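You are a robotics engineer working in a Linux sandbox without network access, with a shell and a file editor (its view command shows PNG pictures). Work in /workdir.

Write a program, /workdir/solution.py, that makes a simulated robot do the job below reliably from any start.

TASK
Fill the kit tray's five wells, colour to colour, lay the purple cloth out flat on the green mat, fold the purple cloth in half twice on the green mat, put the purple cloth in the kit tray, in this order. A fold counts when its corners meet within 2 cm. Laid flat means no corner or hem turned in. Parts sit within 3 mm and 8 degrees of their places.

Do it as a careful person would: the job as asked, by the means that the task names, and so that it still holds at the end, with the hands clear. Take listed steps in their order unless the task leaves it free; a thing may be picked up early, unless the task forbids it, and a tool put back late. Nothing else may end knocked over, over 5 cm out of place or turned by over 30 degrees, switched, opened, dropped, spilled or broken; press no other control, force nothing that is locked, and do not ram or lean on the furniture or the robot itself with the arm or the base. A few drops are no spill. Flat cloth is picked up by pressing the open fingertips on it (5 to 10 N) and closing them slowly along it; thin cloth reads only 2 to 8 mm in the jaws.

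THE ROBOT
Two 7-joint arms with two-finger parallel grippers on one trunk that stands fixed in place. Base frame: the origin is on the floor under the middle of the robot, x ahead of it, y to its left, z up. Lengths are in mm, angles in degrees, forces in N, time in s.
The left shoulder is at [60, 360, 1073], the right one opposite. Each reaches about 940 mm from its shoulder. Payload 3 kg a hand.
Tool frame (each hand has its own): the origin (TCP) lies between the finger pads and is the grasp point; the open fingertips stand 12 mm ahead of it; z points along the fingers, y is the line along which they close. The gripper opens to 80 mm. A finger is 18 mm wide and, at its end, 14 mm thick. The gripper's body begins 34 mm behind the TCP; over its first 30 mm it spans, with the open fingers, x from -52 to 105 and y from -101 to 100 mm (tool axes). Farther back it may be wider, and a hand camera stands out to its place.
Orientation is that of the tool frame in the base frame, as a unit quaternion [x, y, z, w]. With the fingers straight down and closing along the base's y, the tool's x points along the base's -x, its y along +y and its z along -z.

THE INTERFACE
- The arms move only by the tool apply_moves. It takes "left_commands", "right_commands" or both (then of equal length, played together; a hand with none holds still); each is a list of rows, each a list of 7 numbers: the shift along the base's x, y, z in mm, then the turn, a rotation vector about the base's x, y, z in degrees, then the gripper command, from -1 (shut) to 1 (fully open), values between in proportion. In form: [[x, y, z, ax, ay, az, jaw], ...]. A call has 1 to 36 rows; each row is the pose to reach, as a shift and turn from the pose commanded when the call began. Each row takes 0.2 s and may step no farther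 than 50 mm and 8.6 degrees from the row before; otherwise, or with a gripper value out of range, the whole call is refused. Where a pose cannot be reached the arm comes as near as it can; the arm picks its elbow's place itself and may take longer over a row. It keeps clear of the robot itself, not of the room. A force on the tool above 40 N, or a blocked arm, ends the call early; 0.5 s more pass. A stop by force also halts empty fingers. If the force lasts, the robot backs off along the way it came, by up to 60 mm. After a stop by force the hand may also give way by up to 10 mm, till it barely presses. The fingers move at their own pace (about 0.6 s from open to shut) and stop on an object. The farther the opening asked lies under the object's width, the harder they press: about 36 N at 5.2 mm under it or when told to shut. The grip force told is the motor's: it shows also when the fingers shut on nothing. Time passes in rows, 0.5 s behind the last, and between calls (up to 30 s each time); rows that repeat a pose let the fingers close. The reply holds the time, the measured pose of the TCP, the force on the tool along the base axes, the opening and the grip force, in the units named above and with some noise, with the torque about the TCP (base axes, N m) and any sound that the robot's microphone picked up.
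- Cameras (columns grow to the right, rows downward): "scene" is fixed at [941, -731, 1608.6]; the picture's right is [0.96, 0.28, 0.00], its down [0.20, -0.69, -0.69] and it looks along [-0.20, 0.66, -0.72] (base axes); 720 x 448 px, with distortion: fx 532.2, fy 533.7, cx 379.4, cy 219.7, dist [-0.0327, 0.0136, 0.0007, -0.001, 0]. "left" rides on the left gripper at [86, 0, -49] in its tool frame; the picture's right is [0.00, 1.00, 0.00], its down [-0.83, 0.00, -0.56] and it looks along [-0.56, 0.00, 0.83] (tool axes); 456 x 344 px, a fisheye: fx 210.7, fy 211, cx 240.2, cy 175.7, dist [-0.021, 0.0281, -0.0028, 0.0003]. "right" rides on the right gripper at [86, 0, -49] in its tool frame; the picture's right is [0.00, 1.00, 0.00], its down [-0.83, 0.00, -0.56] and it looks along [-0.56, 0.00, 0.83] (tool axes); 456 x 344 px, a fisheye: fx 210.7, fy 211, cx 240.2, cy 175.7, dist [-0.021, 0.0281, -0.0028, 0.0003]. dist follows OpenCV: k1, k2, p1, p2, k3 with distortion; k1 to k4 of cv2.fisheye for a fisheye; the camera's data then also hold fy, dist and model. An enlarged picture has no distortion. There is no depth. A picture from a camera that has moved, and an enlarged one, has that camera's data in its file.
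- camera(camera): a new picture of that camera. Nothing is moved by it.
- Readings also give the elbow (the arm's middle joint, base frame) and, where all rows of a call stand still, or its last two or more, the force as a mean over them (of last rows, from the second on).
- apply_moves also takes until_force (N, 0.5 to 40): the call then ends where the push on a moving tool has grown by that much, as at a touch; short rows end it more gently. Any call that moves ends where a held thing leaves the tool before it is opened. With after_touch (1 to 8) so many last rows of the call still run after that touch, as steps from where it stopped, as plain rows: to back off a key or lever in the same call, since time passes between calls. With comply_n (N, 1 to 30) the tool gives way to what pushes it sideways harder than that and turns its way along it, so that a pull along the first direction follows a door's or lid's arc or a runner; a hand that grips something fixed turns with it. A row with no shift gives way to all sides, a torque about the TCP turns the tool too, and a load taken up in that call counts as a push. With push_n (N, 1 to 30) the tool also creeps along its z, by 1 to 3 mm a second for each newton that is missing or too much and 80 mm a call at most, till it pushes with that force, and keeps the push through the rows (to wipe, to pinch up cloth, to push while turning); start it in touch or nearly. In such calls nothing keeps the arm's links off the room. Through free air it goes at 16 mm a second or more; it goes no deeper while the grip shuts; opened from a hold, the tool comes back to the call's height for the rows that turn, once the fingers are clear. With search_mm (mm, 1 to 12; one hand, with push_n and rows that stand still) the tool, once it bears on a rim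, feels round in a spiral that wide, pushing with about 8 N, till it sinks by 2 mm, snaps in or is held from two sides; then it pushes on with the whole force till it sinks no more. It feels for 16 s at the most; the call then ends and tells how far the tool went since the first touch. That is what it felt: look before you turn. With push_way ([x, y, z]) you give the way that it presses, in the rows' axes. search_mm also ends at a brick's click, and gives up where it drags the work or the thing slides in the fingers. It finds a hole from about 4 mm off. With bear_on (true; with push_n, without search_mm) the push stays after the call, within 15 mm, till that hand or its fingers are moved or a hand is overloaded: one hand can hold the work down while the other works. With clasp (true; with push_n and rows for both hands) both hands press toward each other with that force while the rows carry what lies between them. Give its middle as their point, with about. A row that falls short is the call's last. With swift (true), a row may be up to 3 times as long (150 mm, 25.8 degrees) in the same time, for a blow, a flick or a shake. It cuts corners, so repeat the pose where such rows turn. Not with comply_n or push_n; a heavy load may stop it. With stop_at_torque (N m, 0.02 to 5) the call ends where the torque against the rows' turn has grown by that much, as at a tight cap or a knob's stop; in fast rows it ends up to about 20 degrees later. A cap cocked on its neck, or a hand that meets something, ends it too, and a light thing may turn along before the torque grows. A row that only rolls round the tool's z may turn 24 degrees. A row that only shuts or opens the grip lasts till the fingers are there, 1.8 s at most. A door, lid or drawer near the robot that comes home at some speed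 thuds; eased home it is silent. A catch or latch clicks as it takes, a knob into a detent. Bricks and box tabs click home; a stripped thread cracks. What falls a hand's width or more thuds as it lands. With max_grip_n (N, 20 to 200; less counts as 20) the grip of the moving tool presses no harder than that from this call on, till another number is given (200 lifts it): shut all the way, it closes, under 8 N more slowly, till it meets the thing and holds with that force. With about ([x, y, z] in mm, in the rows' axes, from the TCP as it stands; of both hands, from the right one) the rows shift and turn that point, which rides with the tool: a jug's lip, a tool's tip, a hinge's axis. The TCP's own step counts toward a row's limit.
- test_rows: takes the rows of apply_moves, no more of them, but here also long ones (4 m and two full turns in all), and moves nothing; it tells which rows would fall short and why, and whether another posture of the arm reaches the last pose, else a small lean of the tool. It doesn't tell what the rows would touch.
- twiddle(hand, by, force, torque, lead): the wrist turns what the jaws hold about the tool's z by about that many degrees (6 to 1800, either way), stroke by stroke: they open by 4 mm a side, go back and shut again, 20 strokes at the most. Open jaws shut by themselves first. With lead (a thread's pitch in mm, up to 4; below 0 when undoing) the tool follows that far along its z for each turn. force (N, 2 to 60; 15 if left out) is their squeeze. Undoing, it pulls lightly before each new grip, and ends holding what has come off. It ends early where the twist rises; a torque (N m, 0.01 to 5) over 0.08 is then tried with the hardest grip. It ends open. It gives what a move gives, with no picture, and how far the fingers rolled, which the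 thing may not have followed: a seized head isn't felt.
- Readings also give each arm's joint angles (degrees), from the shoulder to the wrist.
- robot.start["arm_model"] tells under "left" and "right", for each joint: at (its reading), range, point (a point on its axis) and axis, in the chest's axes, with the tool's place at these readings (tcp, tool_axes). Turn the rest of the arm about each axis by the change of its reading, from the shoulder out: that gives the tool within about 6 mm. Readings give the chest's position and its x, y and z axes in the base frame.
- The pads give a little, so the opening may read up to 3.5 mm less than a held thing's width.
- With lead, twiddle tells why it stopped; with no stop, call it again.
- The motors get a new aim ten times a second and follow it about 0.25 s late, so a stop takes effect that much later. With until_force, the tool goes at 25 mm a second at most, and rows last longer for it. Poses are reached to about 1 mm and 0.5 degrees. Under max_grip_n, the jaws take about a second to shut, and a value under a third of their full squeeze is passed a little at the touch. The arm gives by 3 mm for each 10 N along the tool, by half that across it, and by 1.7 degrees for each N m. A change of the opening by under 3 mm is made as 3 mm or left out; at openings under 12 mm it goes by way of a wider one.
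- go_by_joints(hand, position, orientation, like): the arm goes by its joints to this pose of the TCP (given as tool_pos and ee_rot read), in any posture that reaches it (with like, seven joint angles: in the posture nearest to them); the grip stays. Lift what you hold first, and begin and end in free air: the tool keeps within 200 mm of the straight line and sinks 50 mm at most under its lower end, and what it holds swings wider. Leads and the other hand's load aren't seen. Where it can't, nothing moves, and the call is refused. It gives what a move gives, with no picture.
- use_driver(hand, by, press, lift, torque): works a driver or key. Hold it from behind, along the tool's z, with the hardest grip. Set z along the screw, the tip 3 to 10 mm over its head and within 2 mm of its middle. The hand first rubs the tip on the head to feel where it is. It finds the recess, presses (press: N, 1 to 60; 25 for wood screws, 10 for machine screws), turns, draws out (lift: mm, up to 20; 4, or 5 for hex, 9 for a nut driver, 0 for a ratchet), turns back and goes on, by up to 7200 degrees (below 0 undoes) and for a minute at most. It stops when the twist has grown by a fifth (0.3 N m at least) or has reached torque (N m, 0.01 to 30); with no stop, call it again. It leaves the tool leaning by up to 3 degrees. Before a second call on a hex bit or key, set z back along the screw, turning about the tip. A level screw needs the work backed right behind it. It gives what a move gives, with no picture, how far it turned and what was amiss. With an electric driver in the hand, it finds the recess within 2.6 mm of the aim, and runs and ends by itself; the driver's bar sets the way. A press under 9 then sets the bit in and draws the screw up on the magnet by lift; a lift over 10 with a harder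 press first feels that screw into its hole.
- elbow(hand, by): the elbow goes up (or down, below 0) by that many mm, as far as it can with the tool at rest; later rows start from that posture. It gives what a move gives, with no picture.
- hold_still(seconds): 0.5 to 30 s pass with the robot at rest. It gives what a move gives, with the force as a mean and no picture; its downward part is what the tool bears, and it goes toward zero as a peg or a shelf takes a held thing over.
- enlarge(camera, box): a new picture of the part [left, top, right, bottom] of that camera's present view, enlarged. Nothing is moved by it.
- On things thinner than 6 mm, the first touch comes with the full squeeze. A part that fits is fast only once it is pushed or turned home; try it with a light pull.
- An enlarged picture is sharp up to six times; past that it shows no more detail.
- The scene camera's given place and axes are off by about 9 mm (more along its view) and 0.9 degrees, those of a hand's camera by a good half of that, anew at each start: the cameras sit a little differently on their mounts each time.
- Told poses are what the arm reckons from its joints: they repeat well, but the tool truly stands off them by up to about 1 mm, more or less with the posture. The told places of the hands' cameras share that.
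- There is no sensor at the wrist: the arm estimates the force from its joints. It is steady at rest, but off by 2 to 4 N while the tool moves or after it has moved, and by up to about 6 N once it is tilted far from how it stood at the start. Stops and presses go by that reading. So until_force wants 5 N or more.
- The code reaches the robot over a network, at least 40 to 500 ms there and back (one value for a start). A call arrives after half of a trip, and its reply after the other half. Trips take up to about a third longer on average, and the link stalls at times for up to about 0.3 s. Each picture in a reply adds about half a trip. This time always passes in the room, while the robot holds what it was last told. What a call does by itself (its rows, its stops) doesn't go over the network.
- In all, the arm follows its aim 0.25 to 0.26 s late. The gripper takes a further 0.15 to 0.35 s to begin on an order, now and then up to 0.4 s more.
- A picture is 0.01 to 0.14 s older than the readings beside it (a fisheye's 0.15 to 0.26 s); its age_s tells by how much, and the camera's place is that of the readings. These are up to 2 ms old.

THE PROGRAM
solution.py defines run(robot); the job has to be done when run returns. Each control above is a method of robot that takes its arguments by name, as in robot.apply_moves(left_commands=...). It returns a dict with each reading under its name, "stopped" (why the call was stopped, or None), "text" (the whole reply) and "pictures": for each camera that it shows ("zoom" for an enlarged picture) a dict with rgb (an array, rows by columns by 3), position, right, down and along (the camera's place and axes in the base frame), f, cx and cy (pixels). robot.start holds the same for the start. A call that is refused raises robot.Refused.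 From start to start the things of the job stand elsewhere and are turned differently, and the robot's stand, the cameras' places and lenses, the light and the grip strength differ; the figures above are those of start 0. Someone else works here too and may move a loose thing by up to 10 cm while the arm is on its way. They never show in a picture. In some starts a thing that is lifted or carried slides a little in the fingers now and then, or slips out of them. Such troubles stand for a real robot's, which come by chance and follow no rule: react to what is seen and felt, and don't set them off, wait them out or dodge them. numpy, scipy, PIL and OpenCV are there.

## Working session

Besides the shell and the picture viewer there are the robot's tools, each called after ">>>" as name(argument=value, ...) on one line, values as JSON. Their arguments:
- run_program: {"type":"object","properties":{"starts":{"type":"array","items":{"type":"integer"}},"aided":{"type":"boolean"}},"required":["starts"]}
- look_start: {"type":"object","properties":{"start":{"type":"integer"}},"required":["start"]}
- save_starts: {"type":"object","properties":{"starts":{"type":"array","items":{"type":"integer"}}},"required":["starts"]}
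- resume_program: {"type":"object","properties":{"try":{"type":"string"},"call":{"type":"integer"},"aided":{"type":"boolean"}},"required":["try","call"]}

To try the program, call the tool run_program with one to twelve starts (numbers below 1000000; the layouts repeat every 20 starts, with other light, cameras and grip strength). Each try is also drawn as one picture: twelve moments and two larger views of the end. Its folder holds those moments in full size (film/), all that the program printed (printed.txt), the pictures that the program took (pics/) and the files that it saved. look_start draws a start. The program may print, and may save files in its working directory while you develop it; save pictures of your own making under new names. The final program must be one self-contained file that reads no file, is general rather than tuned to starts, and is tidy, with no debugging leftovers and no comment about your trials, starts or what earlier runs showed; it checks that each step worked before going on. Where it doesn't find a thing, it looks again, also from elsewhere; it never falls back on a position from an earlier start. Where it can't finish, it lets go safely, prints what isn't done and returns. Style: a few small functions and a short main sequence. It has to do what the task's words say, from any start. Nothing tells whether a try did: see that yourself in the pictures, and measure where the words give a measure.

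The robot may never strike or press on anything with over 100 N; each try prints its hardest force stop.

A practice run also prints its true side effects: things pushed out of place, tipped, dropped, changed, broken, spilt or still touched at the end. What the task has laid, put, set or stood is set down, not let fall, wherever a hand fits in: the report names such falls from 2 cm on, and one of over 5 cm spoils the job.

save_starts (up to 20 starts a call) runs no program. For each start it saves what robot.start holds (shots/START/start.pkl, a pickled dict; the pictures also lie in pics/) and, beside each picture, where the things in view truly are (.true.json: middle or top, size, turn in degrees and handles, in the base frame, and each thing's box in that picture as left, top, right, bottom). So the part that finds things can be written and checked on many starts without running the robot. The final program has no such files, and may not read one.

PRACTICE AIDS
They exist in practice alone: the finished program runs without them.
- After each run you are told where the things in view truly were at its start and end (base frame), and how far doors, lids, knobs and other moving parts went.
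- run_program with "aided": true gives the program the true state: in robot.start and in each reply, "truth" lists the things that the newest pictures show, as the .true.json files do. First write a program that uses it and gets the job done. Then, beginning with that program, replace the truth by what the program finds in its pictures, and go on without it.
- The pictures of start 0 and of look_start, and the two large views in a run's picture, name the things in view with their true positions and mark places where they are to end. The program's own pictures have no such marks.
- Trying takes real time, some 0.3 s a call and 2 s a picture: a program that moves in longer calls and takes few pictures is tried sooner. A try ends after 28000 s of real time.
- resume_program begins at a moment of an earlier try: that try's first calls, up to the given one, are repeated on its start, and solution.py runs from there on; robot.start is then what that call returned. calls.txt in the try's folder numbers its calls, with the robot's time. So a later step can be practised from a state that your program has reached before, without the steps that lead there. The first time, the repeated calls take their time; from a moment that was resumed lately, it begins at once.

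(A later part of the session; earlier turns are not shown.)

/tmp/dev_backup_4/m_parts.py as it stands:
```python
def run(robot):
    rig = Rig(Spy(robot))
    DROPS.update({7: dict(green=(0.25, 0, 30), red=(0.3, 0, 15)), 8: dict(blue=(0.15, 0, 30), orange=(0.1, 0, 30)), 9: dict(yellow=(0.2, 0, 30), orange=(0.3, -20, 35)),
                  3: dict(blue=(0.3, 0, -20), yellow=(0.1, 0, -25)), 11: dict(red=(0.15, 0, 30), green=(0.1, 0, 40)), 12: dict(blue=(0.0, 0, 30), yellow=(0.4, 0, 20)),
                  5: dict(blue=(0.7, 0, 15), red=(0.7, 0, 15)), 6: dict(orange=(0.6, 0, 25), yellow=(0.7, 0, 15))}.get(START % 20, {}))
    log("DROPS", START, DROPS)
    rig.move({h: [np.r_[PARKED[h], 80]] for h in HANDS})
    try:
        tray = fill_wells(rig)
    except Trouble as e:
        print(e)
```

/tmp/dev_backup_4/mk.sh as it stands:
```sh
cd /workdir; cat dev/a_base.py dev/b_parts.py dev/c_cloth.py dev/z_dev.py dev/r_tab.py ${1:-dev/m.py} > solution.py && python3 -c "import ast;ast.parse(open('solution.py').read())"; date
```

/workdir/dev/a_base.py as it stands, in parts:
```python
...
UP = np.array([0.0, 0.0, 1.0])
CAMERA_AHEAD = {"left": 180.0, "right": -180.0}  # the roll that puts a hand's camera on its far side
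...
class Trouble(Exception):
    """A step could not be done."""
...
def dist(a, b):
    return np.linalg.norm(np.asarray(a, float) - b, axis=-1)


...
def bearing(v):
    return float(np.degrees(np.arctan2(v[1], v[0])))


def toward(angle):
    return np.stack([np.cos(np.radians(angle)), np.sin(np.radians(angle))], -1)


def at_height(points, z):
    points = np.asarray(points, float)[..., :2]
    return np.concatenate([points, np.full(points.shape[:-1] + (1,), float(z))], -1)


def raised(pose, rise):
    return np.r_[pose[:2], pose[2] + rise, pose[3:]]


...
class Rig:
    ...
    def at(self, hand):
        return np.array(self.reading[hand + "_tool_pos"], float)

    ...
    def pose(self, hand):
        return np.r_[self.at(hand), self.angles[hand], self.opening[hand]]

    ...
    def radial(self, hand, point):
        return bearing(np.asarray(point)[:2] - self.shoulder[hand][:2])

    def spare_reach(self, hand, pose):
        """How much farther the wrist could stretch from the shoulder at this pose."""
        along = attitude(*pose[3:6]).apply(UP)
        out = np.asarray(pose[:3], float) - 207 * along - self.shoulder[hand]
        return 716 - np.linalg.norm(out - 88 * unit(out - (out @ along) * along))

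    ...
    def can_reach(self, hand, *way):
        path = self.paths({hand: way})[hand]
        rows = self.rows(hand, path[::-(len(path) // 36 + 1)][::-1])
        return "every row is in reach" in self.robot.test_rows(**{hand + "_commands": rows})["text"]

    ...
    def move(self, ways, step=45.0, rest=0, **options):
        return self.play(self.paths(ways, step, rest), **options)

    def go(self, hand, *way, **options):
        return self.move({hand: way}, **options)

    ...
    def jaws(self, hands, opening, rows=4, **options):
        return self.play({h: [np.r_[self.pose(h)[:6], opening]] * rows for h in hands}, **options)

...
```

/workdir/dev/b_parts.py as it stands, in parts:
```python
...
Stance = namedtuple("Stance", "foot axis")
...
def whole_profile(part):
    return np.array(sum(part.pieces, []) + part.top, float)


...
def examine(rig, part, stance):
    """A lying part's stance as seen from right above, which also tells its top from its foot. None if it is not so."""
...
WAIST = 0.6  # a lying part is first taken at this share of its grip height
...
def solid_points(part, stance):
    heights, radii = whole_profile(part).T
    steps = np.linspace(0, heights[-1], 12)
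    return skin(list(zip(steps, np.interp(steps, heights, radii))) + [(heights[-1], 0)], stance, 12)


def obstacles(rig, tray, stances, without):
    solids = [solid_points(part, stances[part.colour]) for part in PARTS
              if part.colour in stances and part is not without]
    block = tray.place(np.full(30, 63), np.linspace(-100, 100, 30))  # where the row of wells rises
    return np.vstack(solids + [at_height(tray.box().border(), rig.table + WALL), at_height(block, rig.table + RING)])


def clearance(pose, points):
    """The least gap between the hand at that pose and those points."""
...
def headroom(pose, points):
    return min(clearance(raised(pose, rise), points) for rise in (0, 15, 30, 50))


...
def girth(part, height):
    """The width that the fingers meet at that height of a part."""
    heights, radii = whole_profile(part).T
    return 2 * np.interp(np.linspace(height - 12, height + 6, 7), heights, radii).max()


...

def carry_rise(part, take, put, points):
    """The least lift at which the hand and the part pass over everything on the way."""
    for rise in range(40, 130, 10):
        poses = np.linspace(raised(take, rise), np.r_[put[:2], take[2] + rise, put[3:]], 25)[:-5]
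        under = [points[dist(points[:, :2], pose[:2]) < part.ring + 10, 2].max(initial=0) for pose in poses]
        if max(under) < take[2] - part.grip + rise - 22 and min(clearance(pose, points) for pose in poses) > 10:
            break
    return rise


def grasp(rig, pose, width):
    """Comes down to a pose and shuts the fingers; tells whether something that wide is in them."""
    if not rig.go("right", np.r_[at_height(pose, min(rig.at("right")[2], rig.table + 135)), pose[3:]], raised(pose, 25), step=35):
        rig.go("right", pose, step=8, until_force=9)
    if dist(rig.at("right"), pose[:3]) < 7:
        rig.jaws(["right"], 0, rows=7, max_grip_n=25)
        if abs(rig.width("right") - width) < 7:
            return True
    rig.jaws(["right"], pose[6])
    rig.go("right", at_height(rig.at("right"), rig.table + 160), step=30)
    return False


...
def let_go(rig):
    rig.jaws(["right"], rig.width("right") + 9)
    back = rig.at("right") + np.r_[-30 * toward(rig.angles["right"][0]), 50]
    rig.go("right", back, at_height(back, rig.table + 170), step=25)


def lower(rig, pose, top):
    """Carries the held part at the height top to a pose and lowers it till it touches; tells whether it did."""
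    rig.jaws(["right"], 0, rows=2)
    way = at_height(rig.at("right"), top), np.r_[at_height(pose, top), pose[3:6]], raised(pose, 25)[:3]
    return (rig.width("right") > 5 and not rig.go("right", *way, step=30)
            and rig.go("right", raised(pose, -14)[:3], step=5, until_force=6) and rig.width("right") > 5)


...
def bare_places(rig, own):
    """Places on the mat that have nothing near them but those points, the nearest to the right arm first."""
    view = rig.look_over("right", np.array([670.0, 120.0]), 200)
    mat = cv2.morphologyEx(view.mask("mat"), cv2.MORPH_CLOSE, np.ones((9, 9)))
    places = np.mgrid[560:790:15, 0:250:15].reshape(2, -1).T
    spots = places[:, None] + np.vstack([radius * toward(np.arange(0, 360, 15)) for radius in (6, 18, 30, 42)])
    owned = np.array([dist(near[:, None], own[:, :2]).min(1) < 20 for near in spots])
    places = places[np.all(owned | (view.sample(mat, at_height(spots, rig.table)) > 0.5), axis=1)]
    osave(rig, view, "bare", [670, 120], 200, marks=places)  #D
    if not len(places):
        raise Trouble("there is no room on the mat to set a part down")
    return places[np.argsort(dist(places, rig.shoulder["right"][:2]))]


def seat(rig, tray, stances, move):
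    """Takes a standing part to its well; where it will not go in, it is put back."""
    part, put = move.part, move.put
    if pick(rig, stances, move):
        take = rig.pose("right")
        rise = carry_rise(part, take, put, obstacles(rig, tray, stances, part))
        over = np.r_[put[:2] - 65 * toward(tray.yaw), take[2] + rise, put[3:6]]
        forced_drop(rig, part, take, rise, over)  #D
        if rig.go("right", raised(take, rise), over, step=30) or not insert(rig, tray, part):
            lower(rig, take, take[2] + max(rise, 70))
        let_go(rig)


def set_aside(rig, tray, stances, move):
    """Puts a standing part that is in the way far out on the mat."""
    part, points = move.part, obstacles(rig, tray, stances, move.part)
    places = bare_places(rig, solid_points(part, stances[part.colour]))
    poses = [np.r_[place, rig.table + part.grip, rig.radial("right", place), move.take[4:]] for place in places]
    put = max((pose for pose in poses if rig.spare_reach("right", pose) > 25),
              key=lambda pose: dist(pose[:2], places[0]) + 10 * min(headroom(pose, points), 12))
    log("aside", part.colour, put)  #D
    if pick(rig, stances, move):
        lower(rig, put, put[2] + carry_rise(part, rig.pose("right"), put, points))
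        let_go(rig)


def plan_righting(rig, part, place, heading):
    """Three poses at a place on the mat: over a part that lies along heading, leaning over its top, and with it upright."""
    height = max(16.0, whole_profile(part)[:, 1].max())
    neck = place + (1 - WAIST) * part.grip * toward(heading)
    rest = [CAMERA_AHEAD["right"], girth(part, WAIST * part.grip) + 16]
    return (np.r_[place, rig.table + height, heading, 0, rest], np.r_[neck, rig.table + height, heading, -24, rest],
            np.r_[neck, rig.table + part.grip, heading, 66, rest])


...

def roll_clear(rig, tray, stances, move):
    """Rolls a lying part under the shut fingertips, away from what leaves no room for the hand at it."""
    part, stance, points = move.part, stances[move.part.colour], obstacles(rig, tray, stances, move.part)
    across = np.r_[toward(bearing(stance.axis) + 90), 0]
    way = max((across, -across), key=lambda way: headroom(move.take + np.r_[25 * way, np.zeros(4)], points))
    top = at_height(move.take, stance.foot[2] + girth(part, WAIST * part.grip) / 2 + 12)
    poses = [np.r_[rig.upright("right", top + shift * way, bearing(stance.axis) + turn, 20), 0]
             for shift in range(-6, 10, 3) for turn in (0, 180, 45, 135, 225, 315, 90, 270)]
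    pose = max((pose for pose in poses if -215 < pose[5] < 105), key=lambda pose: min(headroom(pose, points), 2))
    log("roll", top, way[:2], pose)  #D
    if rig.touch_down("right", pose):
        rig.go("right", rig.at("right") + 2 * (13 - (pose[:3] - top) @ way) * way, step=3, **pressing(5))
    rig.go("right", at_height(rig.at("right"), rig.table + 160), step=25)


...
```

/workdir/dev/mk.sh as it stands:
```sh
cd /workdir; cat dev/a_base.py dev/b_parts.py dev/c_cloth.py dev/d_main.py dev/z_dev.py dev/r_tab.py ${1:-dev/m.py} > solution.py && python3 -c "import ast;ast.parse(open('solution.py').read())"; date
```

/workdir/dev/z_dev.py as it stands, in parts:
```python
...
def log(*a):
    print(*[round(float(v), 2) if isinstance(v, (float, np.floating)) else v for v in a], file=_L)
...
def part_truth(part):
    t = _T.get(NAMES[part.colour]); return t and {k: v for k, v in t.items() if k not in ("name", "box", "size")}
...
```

```bash
cd /workdir && sed -n 288,322p dev/b_parts.py; echo ------; cat dev/d_main.py; echo -----; cat dev/z_dev.py; echo ----; cat dev/m_parts.py dev/m_cloth.py dev/r_tab.py
```

```text
    length = part.pieces[-1][-1][0]
    rig.look_over("right", (stance.foot + length / 2 * stance.axis)[:2], 60)
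    fits = [refit(rig, part, way, LYING) for way in (stance, Stance(stance.foot + length * stance.axis, -stance.axis))]
    stance, quality, _ = max(fits, key=lambda fit: fit[1] + top_cue(fit[2], part, fit[0]))
    return stance if quality > 0.55 else None


def confirmed(part, guesses, sightings):
    """The guess at a stance that fits the pictures from two places, if one does."""
    scores = [sorted([0] + [agreement(view, part, patches, guess) for view, patches in sightings])[-2:]
              for guess in guesses]
    (second, first), guess = max(zip(scores, guesses), key=lambda pair: np.prod(pair[0]), default=((0, 0), None))
    if second > 0.38 and first > 0.5: log("found", part.colour, guess.foot, guess.axis, second, first)  #D
    return guess if second > 0.38 and first > 0.5 else None


def survey(rig, parts):
    """The stances of the loose parts, looked for from one place after another."""
    sightings, guesses, found = {p.colour: [] for p in parts}, {p.colour: [] for p in parts}, {}
    for height, (eye, target) in product((270, 235), VIEWPOINTS):
        heading = rig.radial("right", eye)
        lean = np.degrees(np.arctan2(np.subtract(target, eye) @ toward(heading), height))
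        pose = rig.eye_pose("right", np.r_[eye, rig.table + height], heading, LOOK_DOWN + 0.6 * lean)
        rig.go("right", np.r_[pose, 80], rest=1)
        view = rig.zoom("right", [around(np.r_[target, rig.table] + [0, y, 0], 100) for y in (-130, 0, 130)])
        for part in (part for part in parts if part.colour not in found):
            patches = blobs(part_mask(view, part))[:5]
            sightings[part.colour].append((view, patches))
            guesses[part.colour] += likely_stances(view, part, patches, rig.table)
            stance = confirmed(part, guesses[part.colour], sightings[part.colour])
            if stance and lies(stance):
                guesses[part.colour] = [guess for guess in guesses[part.colour] if not lies(guess)]
                stance = examine(rig, part, stance)
                log("lying", part.colour, *(stance or [None]), part_truth(part))  #D
            if stance:
------


# ---------------------------------------------------------------- the job

def let_all_go(rig):
    """Lowers what the hands still hold, well over the table, till it rests on something, and opens them."""
    hands = [hand for hand in HANDS if rig.opening[hand] == 0 and holding(rig, [hand])]
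    if hands:
        rig.move({hand: [np.maximum(rig.at(hand), [600, -np.inf, 0])] for hand in hands}, step=20)
        rig.move({hand: [at_height(rig.at(hand), rig.table)] for hand in hands}, step=5, until_force=6)
        rig.jaws(hands, max(rig.width(hand) for hand in hands) + 15)


def run(robot):
    robot = Spy(robot); rehearse()  #D
    rig = Rig(robot)
    undone = ["filling the wells", "laying the cloth flat, folding it twice and putting it in the tray"]
    try:
        rig.move({hand: [np.r_[PARKED[hand], 80]] for hand in HANDS})
        tray = fill_wells(rig, measure_tray(rig))
        log_mount(rig, tray)  #D
        undone.pop(0)
        if PARTS_ONLY: return  #D
        pack_cloth(rig, tray)
        undone = ["keeping the wells filled"]
        fill_wells(rig, tray)
        print("Done: the five wells are filled and the cloth lies folded in the tray.")
    except (Trouble, robot.Refused) as reason:
        print(f"Stopped: {reason}. Not done: {'; '.join(undone)}.")
        let_all_go(rig)
    rig.park(*HANDS)
-----

# ---- dev only
import time, pickle
np.set_printoptions(precision=2, suppress=True, linewidth=220)
_L = open("log.txt", "w", buffering=1); _N = [0]; _T = {}
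def log(*a):
    print(*[round(float(v), 2) if isinstance(v, (float, np.floating)) else v for v in a], file=_L)
def save(name, rgb):
    _N[0] += 1; cv2.imwrite(f"d{_N[0]:03d}_{name}.jpg", np.ascontiguousarray(rgb[..., ::-1])); log("saved", f"d{_N[0]:03d}_{name}")
def sketch(view, part, stance, blob):
    im = np.array(view.pic["rgb"]).copy()
    for p in rim_of(blob).astype(int): im[p[1], p[0]] = (255, 0, 255)
    for pr in part.pieces + ([part.top] if part.top else []):
        cv2.polylines(im, [cv2.convexHull(np.int32(view.pixels(skin(pr, stance)) * 16))], True, (255, 255, 255), 1, cv2.LINE_AA, 4)
    save(part.colour, im)
class Spy:
    def __init__(s, robot): s.r = robot; s.start = robot.start; s.Refused = robot.Refused; s.n = 0
    def __getattr__(s, name):
        def call(**kw):
            t = time.time(); r = getattr(s.r, name)(**kw); s.n += 1
            for th in r.get("truth", []) or []: _T[th["name"] + ("_top" if "top" in th else "")] = th
            if "t" in r:
                hs = [h for h in HANDS if h + "_commands" in kw] or HANDS
                extra = [k for k in r if k not in s.start and "stops so far" not in k and "joints allow" not in k and "mean force" not in k and k != "truth"]
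                log(f"#{s.n} t={r['t']} ({time.time()-t:.0f}s) {name}", {k: v for k, v in kw.items() if k not in ("left_commands", "right_commands", "push_way", "like", "orientation", "position")} or "",
                    *[f"{h[0]}:{r[h+'_tool_pos']} F{r[h+'_force']} w{r[h+'_width']} g{r[h+'_finger_force']} q{[int(v) for v in r[h+'_joint angles']]} e{[int(v) for v in r[h+'_elbow']]}" for h in hs], (r["stopped"] or "")[:90], {k[:22]: str(r[k])[:90] for k in extra} or "")
            elif name == "test_rows":
                if "every row" not in r["text"]: log(f"#{s.n}", r["text"][:200])
            return r
        return call
def truth():
    t = _T.get("purple cloth")
    if t: log("TRUTH", np.array(t["own_corners"]).astype(int).tolist(), t["top_z"], t["lies_open"], "gaps", [int(dist(t["own_corners"][a], t["own_corners"][b])) for a, b in ((0, 1), (2, 3), (0, 3), (1, 2), (0, 2), (1, 3))])
    return t
def resume(robot, rolls=(180, -180)):
    spy = Spy(robot)
    st = dict(robot.start)
    if "t" not in st: st.update(spy.hold_still(seconds=0.5))
    d = RES[min(RES, key=lambda t: abs(t - st["t"]))]; spy.n += d["call"]
    pics = {h: spy.camera(camera=h)["pictures"][h] for h in HANDS}
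    st.update(pictures=pics, arm_model={"left": {"point": [[60, 360, 0]]}, "right": {"point": [[60, -360, 0]]}})
    st.setdefault("chest position", [0.2, 0.1, 1072.9])
    spy.start = st
    rig = Rig(spy)
    for h, roll in zip(HANDS, rolls):
        rig.angles[h] = rig.read_angles(h, np.array([0., 20, roll]))
        if rig.opening[h] < 7: rig.opening[h] = 0
    tray = bench = None
    if "mount" in d:
        for h in HANDS: rig.mount[h], rig.gain[h] = np.array(d["mount"][h]), np.array(d["gain"][h])
        rig.table = d["table"]; tray = Tray(np.array(d["tray"][0]), d["tray"][1])
        log_mount(rig, tray)
    if "bench" in d:
        bench = Frame(np.array(d["bench"][:2]), d["bench"][2]); log_bench(bench)
    log("resumed", {h: rig.pose(h) for h in HANDS})
    return rig, tray, bench
def log_mount(rig, tray):
    log("MOUNT", {h: rig.mount[h].round(2).tolist() for h in HANDS}, {h: rig.gain[h].round(3).tolist() for h in HANDS}, float(rig.table), tray)
def log_bench(bench):
    log("BENCH", [round(float(v), 2) for v in (*bench.middle, bench.yaw)])
_SC = {}
def snap(rig, name, centre=None, r=220, up=60):
    "scene-camera enlargement around a place"
    if "pic" not in _SC: _SC["pic"] = rig.robot.camera(camera="scene")["pictures"]["scene"]
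    v = View(_SC["pic"], np.zeros(6), 1)
    if centre is None: centre = np.mean(_T["purple cloth"]["own_corners"], 0)
    pts = np.array([[centre[0] + a * r, centre[1] + b * r, 740 + c] for a in (-1, 1) for b in (-1, 1) for c in (0, up)])
    px = v.pixels(pts); lo = np.clip(px.min(0), 0, v.size - 30); hi = np.clip(px.max(0), lo + 30, v.size)
    rep = rig.robot.enlarge(camera="scene", box=[int(x) for x in (*lo, *hi)])
    save(name, np.array(rep["pictures"]["zoom"]["rgb"])); return truth()
def hsnap(rig, hand, name, centre=None, r=60):
    v = rig.look(hand) if centre is None else rig.zoom(hand, around(centre, r))
    save(name, np.array(v.pic["rgb"])); return v
def corners():
    return np.array(_T["purple cloth"]["own_corners"], float)
def osave(rig, view, name, centre, r=220, marks=(), lines=()):
    "top-down picture, x up and y to the left, 50 mm ticks"
    g = 2 * r / 600
    xs, ys = centre[0] + r - np.arange(600) * g, centre[1] + r - np.arange(600) * g
    pts = at_height(np.stack(np.meshgrid(xs, ys, indexing="ij"), -1), rig.table + 1)
    px = view.pixels(pts).astype(np.float32)
    im = cv2.remap(np.array(view.pic["rgb"]), px[..., 0], px[..., 1], cv2.INTER_LINEAR)
    to = lambda p: (int((centre[1] + r - p[1]) / g), int((centre[0] + r - p[0]) / g))
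    for x in range(400, 1300, 50):
        for y in range(-700, 800, 50):
            cv2.circle(im, to((x, y)), 1, (255, 255, 255), -1)
            if x % 100 == 0 and y % 100 == 0: cv2.putText(im, f"{x},{y}", to((x, y)), 0, 0.33, (255, 255, 255), 1)
    if "purple cloth" in _T:
        for i, c in enumerate(_T["purple cloth"]["own_corners"]):
            cv2.circle(im, to(c), 4, (255, 255, 0), 1); cv2.putText(im, f"c{i}", to(c), 0, 0.5, (255, 255, 0), 1)
    for m in marks: cv2.drawMarker(im, to(m), (255, 0, 0), cv2.MARKER_CROSS, 10, 1)
    for l in lines: cv2.polylines(im, [np.int32([to(p) for p in l])], False, (0, 255, 255), 1)
    save(name, im)
def over(rig, hand, name, centre, r=220, height=330, back=60):
    out = rig.radial(hand, centre)
    eye = np.r_[np.array(centre[:2]) - back * toward(out), rig.table + height]
    rig.go(hand, np.r_[rig.eye_pose(hand, eye, out, LOOK_DOWN + 18), 80], rest=1)
    v = rig.zoom(hand, around(at_height(centre, rig.table), r)); truth()
    osave(rig, v, name, centre, r); return v
import os, re
_m = re.search(r"start(\d+)", os.getcwd()); START = int(_m[1]) if _m else -1
log("CWD", os.getcwd())

NAMES = dict(green="gel pot", orange="air bulb", blue="pocket spray", red="lens pen", yellow="key brush")
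def part_truth(part):
    t = _T.get(NAMES[part.colour]); return t and {k: v for k, v in t.items() if k not in ("name", "box", "size")}
DROPS = {}
def forced_drop(rig, part, take, rise, over):
    "rehearsal of the recovery: opens the fingers on the way"
    if part.colour in DROPS:
        share, dz, lean = DROPS.pop(part.colour)
        p = raised(take, rise)[:6]; p = p + share * (over - p); p[2] += dz; p[4] += lean
        rig.go("right", raised(take, rise), p, step=30)
        rig.jaws(["right"], 80); rig.jaws(["right"], 0)
        log("DROPPED", part.colour, p)

PARTS_ONLY = False; SLIPS = {}; TROUBLES = set()
def rehearse(): pass
def forced_slip(rig, where):
    "rehearsal: one hand lets go of the cloth"
    if where in SLIPS:
        n, hand = SLIPS[where]
        if n > 0: SLIPS[where] = (n - 1, hand); return
        del SLIPS[where]
        rig.jaws([hand], 25); rig.jaws([hand], 0); log("SLIPPED", where, hand, rig.width(hand))
def forced_trouble(spring):
    if spring in TROUBLES:
        TROUBLES.discard(spring); raise Trouble("forced")
----
PARTS_ONLY = True
def rehearse():
    DROPS.update({7: dict(green=(0.25, 0, 30), red=(0.3, 0, 15)), 8: dict(blue=(0.15, 0, 30), orange=(0.1, 0, 30)), 9: dict(yellow=(0.2, 0, 30), orange=(0.3, -20, 35)),
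                  3: dict(blue=(0.3, 0, -20), yellow=(0.1, 0, -25)), 11: dict(red=(0.15, 0, 30)), 12: dict(blue=(0.0, 0, 30), yellow=(0.4, 0, 20)),
                  5: dict(blue=(0.7, 0, 15), red=(0.7, 0, 15)), 6: dict(orange=(0.6, 0, 25), yellow=(0.7, 0, 15))}.get(START % 20, {}))
    log("DROPS", START, DROPS)
def rehearse():
    global PARTS_ONLY
    DROPS.update({7: dict(green=(0.25, 0, 30), red=(0.3, 0, 15))}.get(START, {}))
    PARTS_ONLY = bool(DROPS)
    log("REHEARSE", START, DROPS, TROUBLES, SLIPS)
RES = {439.2: {'call': 227, 'mount': {'left': [-0.67, -3.85, -9.04, -0.04, 0.65, -0.09], 'right': [5.81, 1.17, 9.21, -0.1, 0.32, -0.2]}, 'gain': {'left': [0.989, 1.0, 1.091], 'right': [0.994, 1.0, 1.06]}, 'table': 740.97, 'tray': ([776.52, -111.07], 0.027590524292724416), 'bench': [529.88, 12.89, -0.41]}}
```

```bash
cd /workdir && cat dev/c_cloth.py
```

```text
# ---------------------------------------------------------------- seeing the cloth

CLOTH, MAT = np.array([290.0, 290.0]), np.array([680.0, 700.0])
CREASE = 6.0  # what a fold's round takes off the half length


def outline(rig, view, colour):
    """The rim of the largest patch of a colour on the table, a point every 2 mm, and where the picture cuts it."""
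    patches = blobs(cv2.morphologyEx(view.mask(colour), cv2.MORPH_CLOSE, np.ones((5, 5))), 1500)
    if not patches:
        return np.zeros((0, 2)), np.zeros(0, bool)
    px = rim_of(patches[0])
    rim = gaussian_filter1d(view.on_plane(px, rig.table + 2)[:, :2], 1.0, axis=0, mode="wrap")
    along = np.cumsum(dist(rim, np.roll(rim, 1, 0)))
    keep = np.searchsorted(along, np.arange(0, min(along[-1], 8000), 2.0))
    return rim[keep], np.any((px[keep] < 1) | (px[keep] > view.size - 2), axis=1)


def spot_cloth(rig):
    """Roughly where the scene camera sees the cloth; the middle of the robot's reach where it does not."""
    rig.park(*HANDS)
    view = rig.overview()
    patches = blobs(view.mask("purple"), 100)
    return view.on_plane(np.argwhere(patches[0]).mean(0)[::-1], rig.table)[0, :2] if patches else np.array([700.0, 0])


def see_cloth(rig, centre, radius):
    """The cloth's whole outline; it is looked for round centre first."""
    places = [(centre, radius), (centre, 280)] + [(np.array([720.0, y]), 280) for y in (-350, 200, -80)]
    for _ in range(8):
        centre, radius = places.pop(0)
        view = rig.look_over(rig.free_hand(centre), centre, radius)
        rim, cut = outline(rig, view, "purple")
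        osave(rig, view, "see", centre, radius, lines=[rim] if len(rim) else [])  #D
        if len(rim) and not cut.any():
            return rim
        if len(rim):
            places.insert(0, ((rim.min(0) + rim.max(0)) / 2, min(radius + 60, 300)))
        if not places:
            break
    raise Trouble("the purple cloth was not found")


def see_sheet(rig, bench, expected):
    """The cloth as a rectangle, and its rim as far as it lies on the table."""
    rim = see_cloth(rig, expected.middle, dist(expected.size, 0) / 2 + 35)
    rim = rim[bench.local(rim)[:, 0] > 12]
    if len(rim) < 50:
        raise Trouble("the purple cloth is not on the table")
    sheet = rectangle(rim, expected)
    log("sheet", sheet.middle, sheet.yaw, sheet.size, sheet.corners().astype(int).tolist())  #D
    return sheet, rim


def shortfall(bench, rim, points):
    """How far the rim stays from those of the points that lie on the table."""
    return dist(points[:, None], rim).min(1) * (bench.local(points)[:, 0] > 15)


def sharp_corners(rim, leg=22):
    """The rim's corners as (flaw, tip, inward bearing); two straight hems at a right angle have the least flaw."""
    turning = np.sign(cv2.contourArea(np.float32(rim), oriented=True))
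    steps = np.arange(len(rim))[:, None], np.arange(1, leg + 1)
    back, ahead = (rim[(steps[0] + way * steps[1]) % len(rim)] - rim[:, None] for way in (-1, 1))
    back, ahead = (hem[..., 0] + 1j * hem[..., 1] for hem in (back, ahead))
    angle = turning * np.angle(back[:, -1] * ahead[:, -1].conj(), deg=True) % 360
    bend = sum(abs((hem * np.exp(-1j * np.angle(hem[:, -1:]))).imag).max(1) for hem in (back, ahead))
    flaw = bend + abs(angle - 90) / 8
    inward = np.angle(ahead[:, -1], deg=True) + turning * angle / 2
    found = np.flatnonzero((flaw == minimum_filter1d(flaw, leg, mode="wrap")) & (angle < 165))
    return [(flaw[i], rim[i], inward[i]) for i in sorted(found, key=flaw.__getitem__)]


# ---------------------------------------------------------------- holding the cloth by a hem

SKEW = {"left": -35.0, "right": 10.0}  # the hands point inward, so that they fit side by side
HANDS_APART, OVERHANG = 118.0, 24.0
LEVEL_ARM = {"left": [50, 45, -45, 140, 130, 50, -50], "right": [12, 51, 36, 112, -117, 51, 44]}


def hem_pose(hand, tip, heading, dip, opening):
    """One finger over the other, pointing along heading and down by dip, with the lower one's end at tip."""
    turn = attitude(heading, 90 - dip, -90) * Rotation.from_euler("y", -SKEW[hand], degrees=True)
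    heading, upright, roll = turn.as_euler("ZYZ", degrees=True)
    return np.r_[tip - turn.apply([0, opening / 2, 12]), heading, 180 - upright, roll, opening]


def trace(rig, spots, heading, way, **options):
    """Moves each hand's lower fingertip through (ahead of its spot, over the table, dip, opening)."""
    return rig.move({hand: [hem_pose(hand, at_height(spot + ahead * toward(heading), rig.table + height), heading, *rest)
                            for ahead, height, *rest in way] for hand, spot in spots.items()}, **options)


def go_before_edge(rig, bench, spots, opening):
    for hand in HANDS:
        if hand not in spots:
            rig.park(hand)
    for hand, spot in spots.items():
        aside = spot + Frame(0, bench.yaw).place(-60, 80 if hand == "left" else -150)
        rig.swing(hand, hem_pose(hand, at_height(aside, rig.table + 190), bench.yaw, 45, 0), LEVEL_ARM[hand])
    trace(rig, spots, bench.yaw, [(-60, 90, 40, opening)])


def find_bench(rig):
    """Axes from the table's edge, which is felt for, along the mat's right side."""
    rig.park("right")
    for centre in ([680.0, 160], [680.0, -20], [640.0, 340]):
        rim, cut = outline(rig, rig.look_over("left", np.array(centre), 260), "green")
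        if np.sum(~cut) > 200:
            mat = fit_frame(rim[~cut], Frame(rim.min(0) + MAT / 2, 0.0, MAT))
            corner = mat.corners()[0]
            log("mat", mat, corner)  #D
            if dist(rim[~cut], corner).min() < 15:
                break
    else:
        raise Trouble("the green mat was not found")
    bench = Frame(corner, mat.yaw)
    spots = {"right": bench.place(0, 100)}
    go_before_edge(rig, bench, spots, 0)
    trace(rig, spots, bench.yaw, [(-60, 30, 30, 0)])
    free = not trace(rig, spots, bench.yaw, [(-55, -18, 30, 0)], step=5, until_force=7)
    felt = free and trace(rig, spots, bench.yaw, [(5, -18, 30, 0)], step=3, until_force=6)
    edge = bench.local(rig.at("right") + rig.turn("right").apply([[0, -14, 12], [0, 14, 12]]))[:, 0].max()
    log("edge", edge, bench.place(edge, 0), free, felt)  #D
    trace(rig, spots, bench.yaw, [(-60, -18 if free else 30, 30, 0), (-60, 170, 45, 0)])
    if not felt:
        raise Trouble("the table's edge was not found")
    log_bench(Frame(bench.place(edge, 0), mat.yaw))  #D
    return Frame(bench.place(edge, 0), mat.yaw)


def holding(rig, hands):
    return all(rig.width(hand) > 1.1 for hand in hands)


def scoop(rig, bench, sides):
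    """Grips the hem that hangs over the table's edge, from below. Gives each hand's spot, or None where one missed."""
    spots = {hand: bench.place(-4 - 9 * abs(np.sin(np.radians(SKEW[hand]))), y) for hand, y in sides.items()}
    go_before_edge(rig, bench, spots, 60)
    if not trace(rig, spots, bench.yaw, [(-55, -28, 30, 60), (0, -32, 30, 60)], step=20):
        trace(rig, spots, bench.yaw, [(0, 0, 30, 60)], step=10, rest=1)
        trace(rig, spots, bench.yaw, [(0, 0, 30, 0)], step=5, rest=3, max_grip_n=200)
        for h in spots: hsnap(rig, h, "shut")  #D
        if holding(rig, spots):
            return spots
        trace(rig, spots, bench.yaw, [(0, 0, 30, 30)], step=5, rest=2)
    trace(rig, spots, bench.yaw, [(-60, -10, 30, 30), (-60, 170, 45, 30)], step=20)
    rig.park(*HANDS)
    return None


def set_down(rig, spots, heading, height, dip):
    """Lays the held hem back from the hanging cloth onto the spots and lets go. Tells whether the hands kept hold."""
    trace(rig, spots, heading, [(75, height + 78, 80, 0), (30, height + 36, 72, 0), (7, height + 12, dip + 2, 0),
                                (0, height, dip, 0)], step=15, rest=2)
    kept = holding(rig, spots)
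    trace(rig, spots, heading, [(0, height, dip, 18)], step=4, rest=2)
    back = 42 * toward(dip)
    trace(rig, spots, heading, [(-back[0], height + back[1], dip, 18), (-50, height + 90, dip, 18)], step=12)
    trace(rig, spots, heading, [(-70, 180, dip, 18)])
    rig.park(*HANDS)
    return kept


# ---------------------------------------------------------------- working the cloth from above

def shove(rig, sheet, goal):
    """Presses on the cloth near its leading side and slides it, flat as it is, to goal. Gives its likely place."""
    turn, most = goal.yaw - sheet.yaw, abs(sheet.size / 2 - 70)
    lead = np.clip(70 * unit(sheet.local(goal.middle) + 1e-6), -most, most) * (abs(turn) < 50)
    start, end = sheet.place(*lead), goal.place(*lead)
    hand = rig.free_hand(sheet.middle)
    roll = min(165, 165 + turn) if hand == "left" else max(-165, turn - 165)
    pose = np.r_[start, rig.table + 14, rig.radial(hand, start), 0, roll, 80]
    down = rig.touch_down(hand, pose)
    if down:
        rig.go(hand, np.r_[end, rig.at(hand)[2], pose[3:5], roll - turn], step=10, **pressing(8))
    rig.go(hand, rig.at(hand) + 20 * UP, rig.at(hand) + 90 * UP, step=25)
    return goal._replace(size=sheet.size) if down else sheet


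def bring(rig, bench, sheet, goal, within):
    """Slides the cloth until its corners are seen that near to those of goal."""
    for _ in range(4):
        if dist(sheet.corners(), goal._replace(size=sheet.size).corners()).max() < within:
            return sheet
        sheet = see_sheet(rig, bench, shove(rig, sheet, goal))[0]
    raise Trouble("the purple cloth would not slide into place")


def plan_pinch(rig, bench, corners, points, inside, opening):
    """The hand, tip, inward bearing and pose for the first of those corners that can be pinched."""
    for flaw, tip, inward in corners:
        spot = at_height(tip + inside * toward(inward), rig.table + 13)
        for hand, side in (("left", -90), ("right", 90)):
            pose = np.r_[rig.upright(hand, spot, inward + side), opening]
            if (min(bench.local([tip, spot[:2]])[:, 0]) > 14 and rig.spare_reach(hand, pose) > 8
                    and abs(pose[5] - 0.3 * CAMERA_AHEAD[hand]) < 145 and clearance(pose, points) > 8):
                log("corner", flaw, tip, inward, hand, pose)  #D
                return hand, tip, inward, pose
    raise Trouble("no corner of the purple cloth is in reach")


def pinch_corner(rig, bench, rim, points):
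    """Pinches the cloth up just inside a corner; tells which hand has it."""
    tried = []
    for inside, opening in ((31, 30), (35, 38), (31, 30), (35, 38), (40, 46), (35, 38), (45, 60)):
        if tried:
            rim = see_cloth(rig, rim.mean(0), 230)
        corners = sorted(sharp_corners(rim), key=lambda c: c[0] + 3 * sum(dist(at, c[1]) < 60 for at in tried))
        hand, tip, inward, pose = plan_pinch(rig, bench, corners, points, inside, opening)
        tried.append(tip)
        rig.park(HANDS[hand == "left"])
        rig.go(hand, raised(pose, 130), rest=1)
        view = rig.zoom(hand, around(at_height(tip, rig.table), 70))
        close = outline(rig, view, "purple")[0]
        osave(rig, view, "corner", tip, 80, marks=[tip], lines=[close] if len(close) else [])  #D
        if not len(close) or dist(close, tip).min() > 15:
            continue
        for _, seen, way in sharp_corners(close):
            if dist(seen, tip) < 15 and abs(wrap(way - inward)) < 20:
                pose[:2], pose[5] = seen + inside * toward(way), pose[5] - wrap(way - inward)
                log("refined", seen, way)  #D
                break
        if rig.touch_down(hand, pose):
            pose = rig.pose(hand)
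            widths = np.r_[np.linspace(opening, 0, opening // 4 + 1), 0, 0, 0]
            rig.play({hand: [np.r_[pose[:6], w] for w in widths]}, max_grip_n=200, **pressing(7))
        rig.go(hand, rig.at(hand) + np.r_[25 * toward(inward), 100], step=30)
        if rig.opening[hand] == 0 and holding(rig, [hand]):
            return hand
    raise Trouble("the purple cloth could not be pinched up")


# Ways to drag the hanging cloth over the table's edge: bench x, bench y, height, bearing of the pull.
DRAGS = {"left": [(-80, 210, 430, 0), (-90, 210, 200, 0), (-60, 210, 21, 0), (40, 210, 21, 0), (280, 210, 21, 0)],
         "right": [(-80, -110, 440, 0), (-100, 90, 210, 0), (-90, 190, 90, 0), (-60, 280, 26, 0), (40, 280, 26, 0),
                   (90, 275, 28, -15), (160, 205, 26, -40), (220, 130, 24, -48)]}


def spread_by_corner(rig, bench, hand):
    """Lifts the cloth by the held corner and draws it low over the table's edge, which opens it out."""
    x, y = bench.local(rig.at(hand))
    yaw = bench.yaw + (90 if hand == "right" else -90)
    way = [rig.upright(hand, at_height(bench.place(x, y), rig.table + z), yaw + pull, 46)
           for x, y, z, pull in [(min(x, 150), y, 440, 0)] + DRAGS[hand]]
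    low = next(k for k, pose in enumerate(way) if pose[2] < rig.table + 50)
    if not rig.go(hand, at_height(bench.place(x + 15, y), rig.table + 260), way[0], step=30) and holding(rig, [hand]):
        if not rig.go(hand, *way[1:low + 1], step=30, rest=3):
            rig.go(hand, *way[low + 1:], step=13)
    log("spread", rig.width(hand))  #D
    rig.jaws([hand], 20)
    rig.go(hand, rig.at(hand) + 30 * UP, step=15)
    rig.park(hand)


# ---------------------------------------------------------------- the cloth's steps

def take_hem(rig, bench, sheet):
    """Slides the cloth's near hem out over the table's edge and grips it with a hand at each corner."""
    for _ in range(3):
        side = 130 + sheet.size[1] / 4
        sheet = bring(rig, bench, sheet, Frame(bench.place(sheet.size[0] / 2 + 45, side), bench.yaw), 35)
        goal = Frame(bench.place(sheet.size[0] / 2 - OVERHANG, side), bench.yaw)
        sheet = see_sheet(rig, bench, shove(rig, sheet, goal))[0]._replace(size=sheet.size)
        right, left = bench.local(sheet.corners()[[0, 3]])[:, 1]
        inset = min(19.0, (sheet.size[1] - HANDS_APART) / 2)
        spots = scoop(rig, bench, {"left": left - inset, "right": right + inset})
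        if spots:
            return sheet, spots
        sheet = see_sheet(rig, bench, sheet)[0]._replace(size=sheet.size)
    raise Trouble("the purple cloth's hem could not be gripped")


def lift_hem(rig, bench, spots, ahead, height):
    way = [(-2, 30, 50, 0), (ahead / 4, 70, 72, 0), (ahead / 2, 130, 84, 0), (ahead, height, 86, 0)]
    trace(rig, spots, bench.yaw, way, step=25, rest=2)


def spread_by_hem(rig, bench, sheet):
    """Lets the cloth hang from its near hem and draws it low over the table's edge, which smooths it."""
    sheet, spots = take_hem(rig, bench, sheet)
    lift_hem(rig, bench, spots, -35, 300)
    snap(rig, "hang", [500, 230], 150, 300)  #D
    trace(rig, spots, bench.yaw, [(-55, 200, 86, 0), (-55, 14, 86, 0)], step=25, rest=2)
    trace(rig, spots, bench.yaw, [(185, 14, 86, 0)], step=13)
    trace(rig, spots, bench.yaw, [(185, 14, 86, 24)], step=4, rest=2)
    trace(rig, spots, bench.yaw, [(185, 50, 86, 24), (150, 180, 80, 24)], step=15)
    rig.park(*HANDS)


def lies_flat(bench, sheet, rim):
    """Whether the cloth fills its whole square: every hem straight and every corner out."""
    border, corners = sheet.border(), sheet.corners()
    curls = shortfall(bench, rim, corners)
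    for flaw, tip, _ in sharp_corners(rim):
        curls[(dist(corners, tip) < 12) & (flaw < 6.5)] = 0
    hems = shortfall(bench, rim, border[dist(border[:, None], corners).min(1) > 40])
    log("flat?", hems.max(), shortfall(bench, rim, corners), curls); truth()  #D
    return hems.max() < 9 and curls.max() < 7 and np.all(sheet.size > CLOTH - 7)


def best_hem(bench, sheet, rim, turns):
    """The sheet's frame, turned by those quarter turns after which its near hem is the longest and straightest."""
    def flaw(frame):
        gaps = shortfall(bench, rim, np.linspace(*frame.corners()[[0, 3]], 15))
        return gaps.mean() - frame.size[1] / 3 + abs(frame.yaw - bench.yaw) / 30

    return min((Frame(sheet.middle, sheet.yaw + 90 * k, np.roll(sheet.size, k)) for k in turns), key=flaw)


def lay_flat(rig, bench, points):
    """Ends with the cloth seen lying open and square on the mat."""
    goal, passes = Frame(bench.place(190, 200), bench.yaw, CLOTH), 0
    expected = goal._replace(middle=spot_cloth(rig))
    for _ in range(20):
        sheet, rim = see_sheet(rig, bench, expected)
        heaped = cv2.contourArea(np.float32(rim)) < 0.55 * CLOTH.prod()
        hangs, expected = bench.local(rim)[:, 0].min() < 16, goal._replace(middle=bench.place(120, 200))
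        log("fill", cv2.contourArea(np.float32(rim)) / CLOTH.prod(), hangs)  #D
        if heaped and hangs:
            patch = Frame(rim.mean(0), bench.yaw, np.array([140.0, 140.0]))
            expected = goal._replace(middle=shove(rig, patch, patch._replace(middle=patch.place(110, 0))).middle)
        elif heaped:
            spread_by_corner(rig, bench, pinch_corner(rig, bench, rim, points))
        elif hangs or dist(sheet.middle, goal.middle) > 45:
            expected = shove(rig, sheet, goal)._replace(size=CLOTH)
        elif not lies_flat(bench, sheet, rim):
            passes += 1
            spread_by_hem(rig, bench, best_hem(bench, sheet, rim, (0, 1, -1, 2) if passes % 3 else (2,)))
        elif bench.local(sheet.corners())[:, 0].min() < 22:
            expected = shove(rig, sheet, goal)
        else:
            return sheet
    raise Trouble("the purple cloth does not lie flat")


def laid_corner(rig, hand, guess, outward):
    """The corner of the cloth's laid half near guess, as the holding hand's camera sees it."""
    view = rig.zoom(hand, around(at_height(guess, rig.table), 60))
    rim, cut = outline(rig, view, "purple")
    osave(rig, view, "laid", guess, 80, marks=[guess], lines=[rim] if len(rim) else [])  #D
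    rim = rim[~cut & (dist(rim, guess) < 55)]
    if not len(rim):
        return None
    reach = rim @ toward(outward)
    return rim[reach > reach.max() - 2].mean(0)


def fold(rig, bench, sheet, spring):
    """Lifts the near hem, lays the far half down and the held half back on it, short by what it will spring out."""
    sheet, spots = take_hem(rig, bench, sheet)
    lift_hem(rig, bench, spots, -35, 300)
    forced_slip(rig, "fold")  #D
    trace(rig, spots, bench.yaw, [(-35, 220, 86, 0), (75, 195, 85, 0), (200, 195, 80, 0), (200, 145, 80, 0)], step=20, rest=2)
    held = dict(zip(("right", "left"), sheet.corners()[[0, 3]]))
    shifts = {}
    for hand, spot in spots.items():
        guess = held[hand] + 90 * toward(bench.yaw)
        corner = laid_corner(rig, hand, guess, bench.yaw + (135 if hand == "left" else -135))
        shifts[hand] = Frame(held[hand], bench.yaw).local(guess if corner is None else corner)
        log("laid", hand, corner, held[hand], spot, shifts[hand])  #D
    across = np.mean([shift[1] for shift in shifts.values()])
    spots = {hand: Frame(spot, bench.yaw).place(shifts[hand][0] + spring, across + 0.3 * spring) for hand, spot in spots.items()}
    log("kept", holding(rig, spots))  #D
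    if not set_down(rig, spots, bench.yaw, 23, 62):
        raise Trouble("the purple cloth slipped out of a hand")
    size = np.array([sheet.size[0] / 2 - CREASE, sheet.size[1]])
    folded, rim = see_sheet(rig, bench, Frame(np.mean(list(spots.values()), 0) + 50 * toward(bench.yaw), bench.yaw, size))
    excess, gaps = np.ptp(folded.local(rim), axis=0) - size, shortfall(bench, rim, folded.corners())
    log("folded", folded.size - size, excess, gaps, shortfall(bench, rim, folded.border()).max()); truth()  #D
    forced_trouble(spring)  #D
    if np.any(abs(excess - 10) > [14, 20]) or gaps.max() > 20:
        raise Trouble("the corners of the purple cloth's fold do not meet")
    return folded


def stow(rig, bench, tray, packet):
    """Carries the folded cloth by the side where its hems meet and lays it in the tray's compartment."""
    tray = inspect_tray(rig, tray)[0]
    packet, spots = take_hem(rig, bench, packet)
    lift_hem(rig, bench, spots, 10, 220)
    forced_slip(rig, "stow")  #D
    goal = Frame(tray.place(-31, 0), wrap(4 * tray.yaw) / 4, packet.size)
    if not holding(rig, spots):
        goal = packet._replace(middle=packet.place(130, 0))  # back onto the mat
    spots = {hand: goal.place(*packet.local(spot) + [10, 0]) for hand, spot in spots.items()}
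    trace(rig, spots, goal.yaw, [(75, 220, 86, 0), (105, 165, 82, 0)], step=25, rest=2)
    trace(rig, spots, goal.yaw, [(102, 130, 80, 0)], step=12)
    if not set_down(rig, spots, goal.yaw, 27, 64):
        raise Trouble("the purple cloth slipped out of a hand")
    rim = see_sheet(rig, bench, goal)[1]
    log("stowed", tray.local(rim).min(0), tray.local(rim).max(0)); truth()  #D
    if np.any(abs(tray.local(rim) - [-31, 0]) > [105, 112]) or np.any(np.ptp(goal.local(rim), axis=0) > CLOTH / 2 + 23):
        raise Trouble("the purple cloth does not lie folded in the tray")


def pack_cloth(rig, tray):
    """Lays the cloth flat, folds it twice and stows it; where a step goes wrong, it starts afresh."""
    bench = find_bench(rig)
    points = obstacles(rig, tray, {part.colour: home(rig, tray, part) for part in PARTS}, None)
    for retries in (2, 1, 0):
        try:
            strip = fold(rig, bench, lay_flat(rig, bench, points), 0)
            packet = fold(rig, bench, Frame(strip.middle, strip.yaw - 90, strip.size[::-1]), 7)
            return stow(rig, bench, tray, packet)
        except Trouble as e:
            log("TROUBLE", e)  #D
            if not retries:
                raise
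```

```bash
cd /workdir && rm -rf /tmp/dev_backup_5 && cp -r dev /tmp/dev_backup_5 && python3 - <<'EOF'
import re
p='dev/b_parts.py'
s=open(p).read()
old=s[s.index('def carry_rise('):s.index('def grasp(')]
new='''def carry_rise(take, put, points, drop, radius):
    """The least lift at which the hand passes over everything, with a load that hangs so low and reaches so far."""
    for rise in range(40, 130, 10):
        poses = np.linspace(raised(take, rise), np.r_[put[:2], take[2] + rise, put[3:]], 25)[:-5]
        under = [points[dist(points[:, :2], pose[:2]) < radius + 10, 2].max(initial=0) for pose in poses]
        if max(under) < take[2] - drop + rise - 22 and min(clearance(pose, points) for pose in poses) > 10:
            break
    return rise


'''
s=s.replace(old,new)
s=s.replace('rise = carry_rise(part, take, put, obstacles(rig, tray, stances, part))','rise = carry_rise(take, put, obstacles(rig, tray, stances, part), part.grip, part.ring)')
s=s.replace('carry_rise(part, rig.pose("right"), put, points))','carry_rise(rig.pose("right"), put, points, part.grip, part.ring))')
s=s.replace('''np.r_[at_height(pose, top), pose[3:6]], raised(pose, 25)[:3]
''','''np.r_[at_height(pose, top), pose[3:6]], raised(pose, 14)[:3]
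''')
old=s[s.index('def plan_righting('):s.index('def roll_clear(')]
new='''def righting_poses(rig, part, foot, heading):
    """Poses at a part that lies along heading: over its waist, leaning over its top, and with the part upright."""
    height = max(16.0, whole_profile(part)[:, 1].max())
    waist, neck = (foot[:2] + share * part.grip * toward(heading) for share in (WAIST, 1))
    rest = [CAMERA_AHEAD["right"], girth(part, WAIST * part.grip) + 16]
    return (np.r_[waist, rig.table + height, heading, 0, rest], np.r_[neck, rig.table + height, heading, -24, rest],
            np.r_[neck, rig.table + part.grip, heading, 66, rest])


def plan_righting(rig, part, stance, points):
    """How a fallen part is to lie on the mat, so that the hand can swing it upright."""
    for place, turn in product(bare_places(rig, solid_points(part, stance)), (60, 80, 100)):
        heading = rig.radial("right", place) - turn
        foot = np.r_[place - WAIST * part.grip * toward(heading), stance.foot[2]]
        _, leaning, upright = poses = righting_poses(rig, part, foot, heading)
        way = raised(leaning, 90), leaning, raised(leaning, 30), raised(upright, 14), upright
        if (all(headroom(pose, points) > 8 and rig.spare_reach("right", pose) > 10 for pose in poses)
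                and rig.can_reach("right", *way)):
            return Stance(foot, np.r_[toward(heading), 0])
    raise Trouble(f"there is no room to stand the {part.colour} part up")


def swing_up(rig, part, meant):
    """Takes a part from over its top, if it is seen to lie as meant, and swings it upright low over the mat."""
    seen = examine(rig, part, meant) or meant
    log("laid", part.colour, *meant, *seen, part_truth(part))  #D
    if seen.axis @ meant.axis > 0.95:
        flat, leaning, upright = righting_poses(rig, part, seen.foot, bearing(seen.axis))
        rig.go("right", at_height(leaning, rig.table + 160).tolist() + list(leaning[3:]))
        if grasp(rig, leaning, girth(part, part.grip)):
            turns = np.arange(0, 91, 30)
            heights = toward(turns) @ [flat[2] - rig.table, part.grip] + rig.table + 14
            rig.go("right", *[np.r_[leaning[:2], z, leaning[3], leaning[4] + turn] for z, turn in zip(heights, turns)])
            lower(rig, upright, heights[-1])
            let_go(rig)


def stand_up(rig, tray, stances, move):
    """Lays a fallen part out on the mat and stands it up there; tells whether the fingers got hold of it."""
    part, take, stance = move.part, move.take, stances[move.part.colour]
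    points = obstacles(rig, tray, stances, part)
    meant = plan_righting(rig, part, stance, points)
    flat = righting_poses(rig, part, meant.foot, bearing(meant.axis))[0]
    lay = np.r_[rig.upright("right", flat[:3], take[3] - take[5] + flat[3] - bearing(stance.axis)), take[6]]
    log("righting", take, lay)  #D
    rig.go("right", np.r_[at_height(take, rig.table + 160), take[3:]])
    if not grasp(rig, take, girth(part, WAIST * part.grip)):
        return False
    reach = whole_profile(part)[-1, 0] - WAIST * part.grip
    laid = lower(rig, lay, take[2] + carry_rise(take, lay, points, part.ring, reach))
    rig.jaws(["right"], flat[6])
    rig.go("right", rig.at("right") + 110 * UP, step=25)
    if laid:
        swing_up(rig, part, meant)
    return True


'''
s=s.replace(old,new)
s=s.replace('rig.go("right", at_height(leaning, rig.table + 160).tolist() + list(leaning[3:]))','rig.go("right", raised(leaning, 145))')
s=s.replace('np.mgrid[560:790:15, 0:250:15]','np.mgrid[605:790:15, 0:250:15]')
open(p,'w').write(s)
EOF
sh dev/mk.sh dev/m_parts.py && python3 dev/names.py
```

```text
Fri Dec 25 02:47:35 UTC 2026
undefined set() unused {'__init__', 'resume', 'run', '__getattr__', 'pickle'}
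```

View /workdir/start0/pics/000_scene.png

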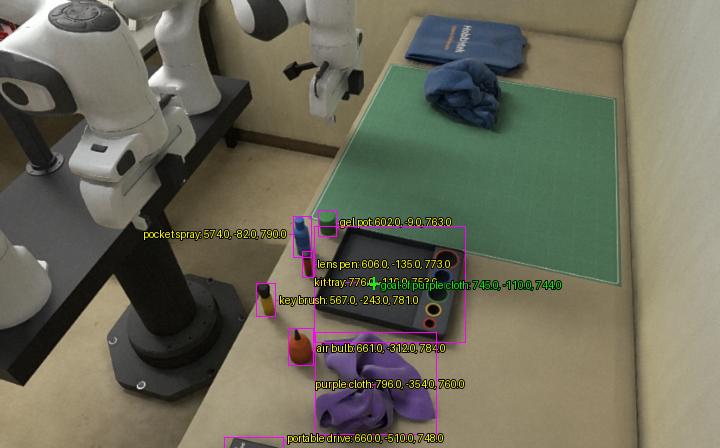

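```bash
cd /workdir && python3 - <<'EOF'
p='dev/b_parts.py'
s=open(p).read()
old='''    way = at_height(rig.at("right"), top), np.r_[at_height(pose, top), pose[3:6]], raised(pose, 14)[:3]
'''
new='''    way = (at_height(rig.at("right"), top), np.r_[at_height(pose, top), pose[3:6]],
           at_height(pose, min(top, pose[2] + 25)))
'''
assert old in s
s=s.replace(old,new)
open(p,'w').write(s)
EOF
sh dev/mk.sh dev/m_parts.py && python3 dev/names.py; cat dev/p.sh
```

```text
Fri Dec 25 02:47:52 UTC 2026
undefined set() unused {'resume', '__init__', 'run', 'pickle', '__getattr__'}
# usage: p.sh run -> condensed parts log, one line a round
cd /workdir; python3 - $1 <<'P'
import sys,re
L=open(f'runs/{sys.argv[1]}/log.txt').read().split('\n'); rounds=[]; cur=None
for l in L:
    if l.startswith('BENCH'): break
    if l.startswith('well green'): cur=[]; rounds.append(cur); w=[]; cur.append(w)
    if cur is None: continue
    if l.startswith('well '): w.append(l.split()[2])
    elif l.startswith('plan'): m=re.match(r'plan (\w+) (\[[^]]*\]|None) (\S+)',l); cur.append(f'plan {m[1]} {m[3]}')
    elif l.startswith(('roll','lying','aside','depth','ring None')): cur.append(re.sub(r"'yaw'.*'tilt':|'foot_top.*|\{'centre':",'',re.sub(r'(\d\d)\.\d*',r'\1',re.sub(' +',' ',l)))[:110])
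    elif l.startswith(('DROPPED','righting')): cur.append(' '.join(l.split()[:2 if l[0]=='D' else 1]))
    elif 'left the tool' in l: cur.append(l.split()[0]+' SLIP')
for r in rounds:
    line=' '.join(r[0])+' | '+' | '.join(r[1:])
    plain=len(r)==3 and r[2].startswith('depth')
    if not plain or any(0.5<float(v)<0.8 for v in r[0]): print(line)
P
```

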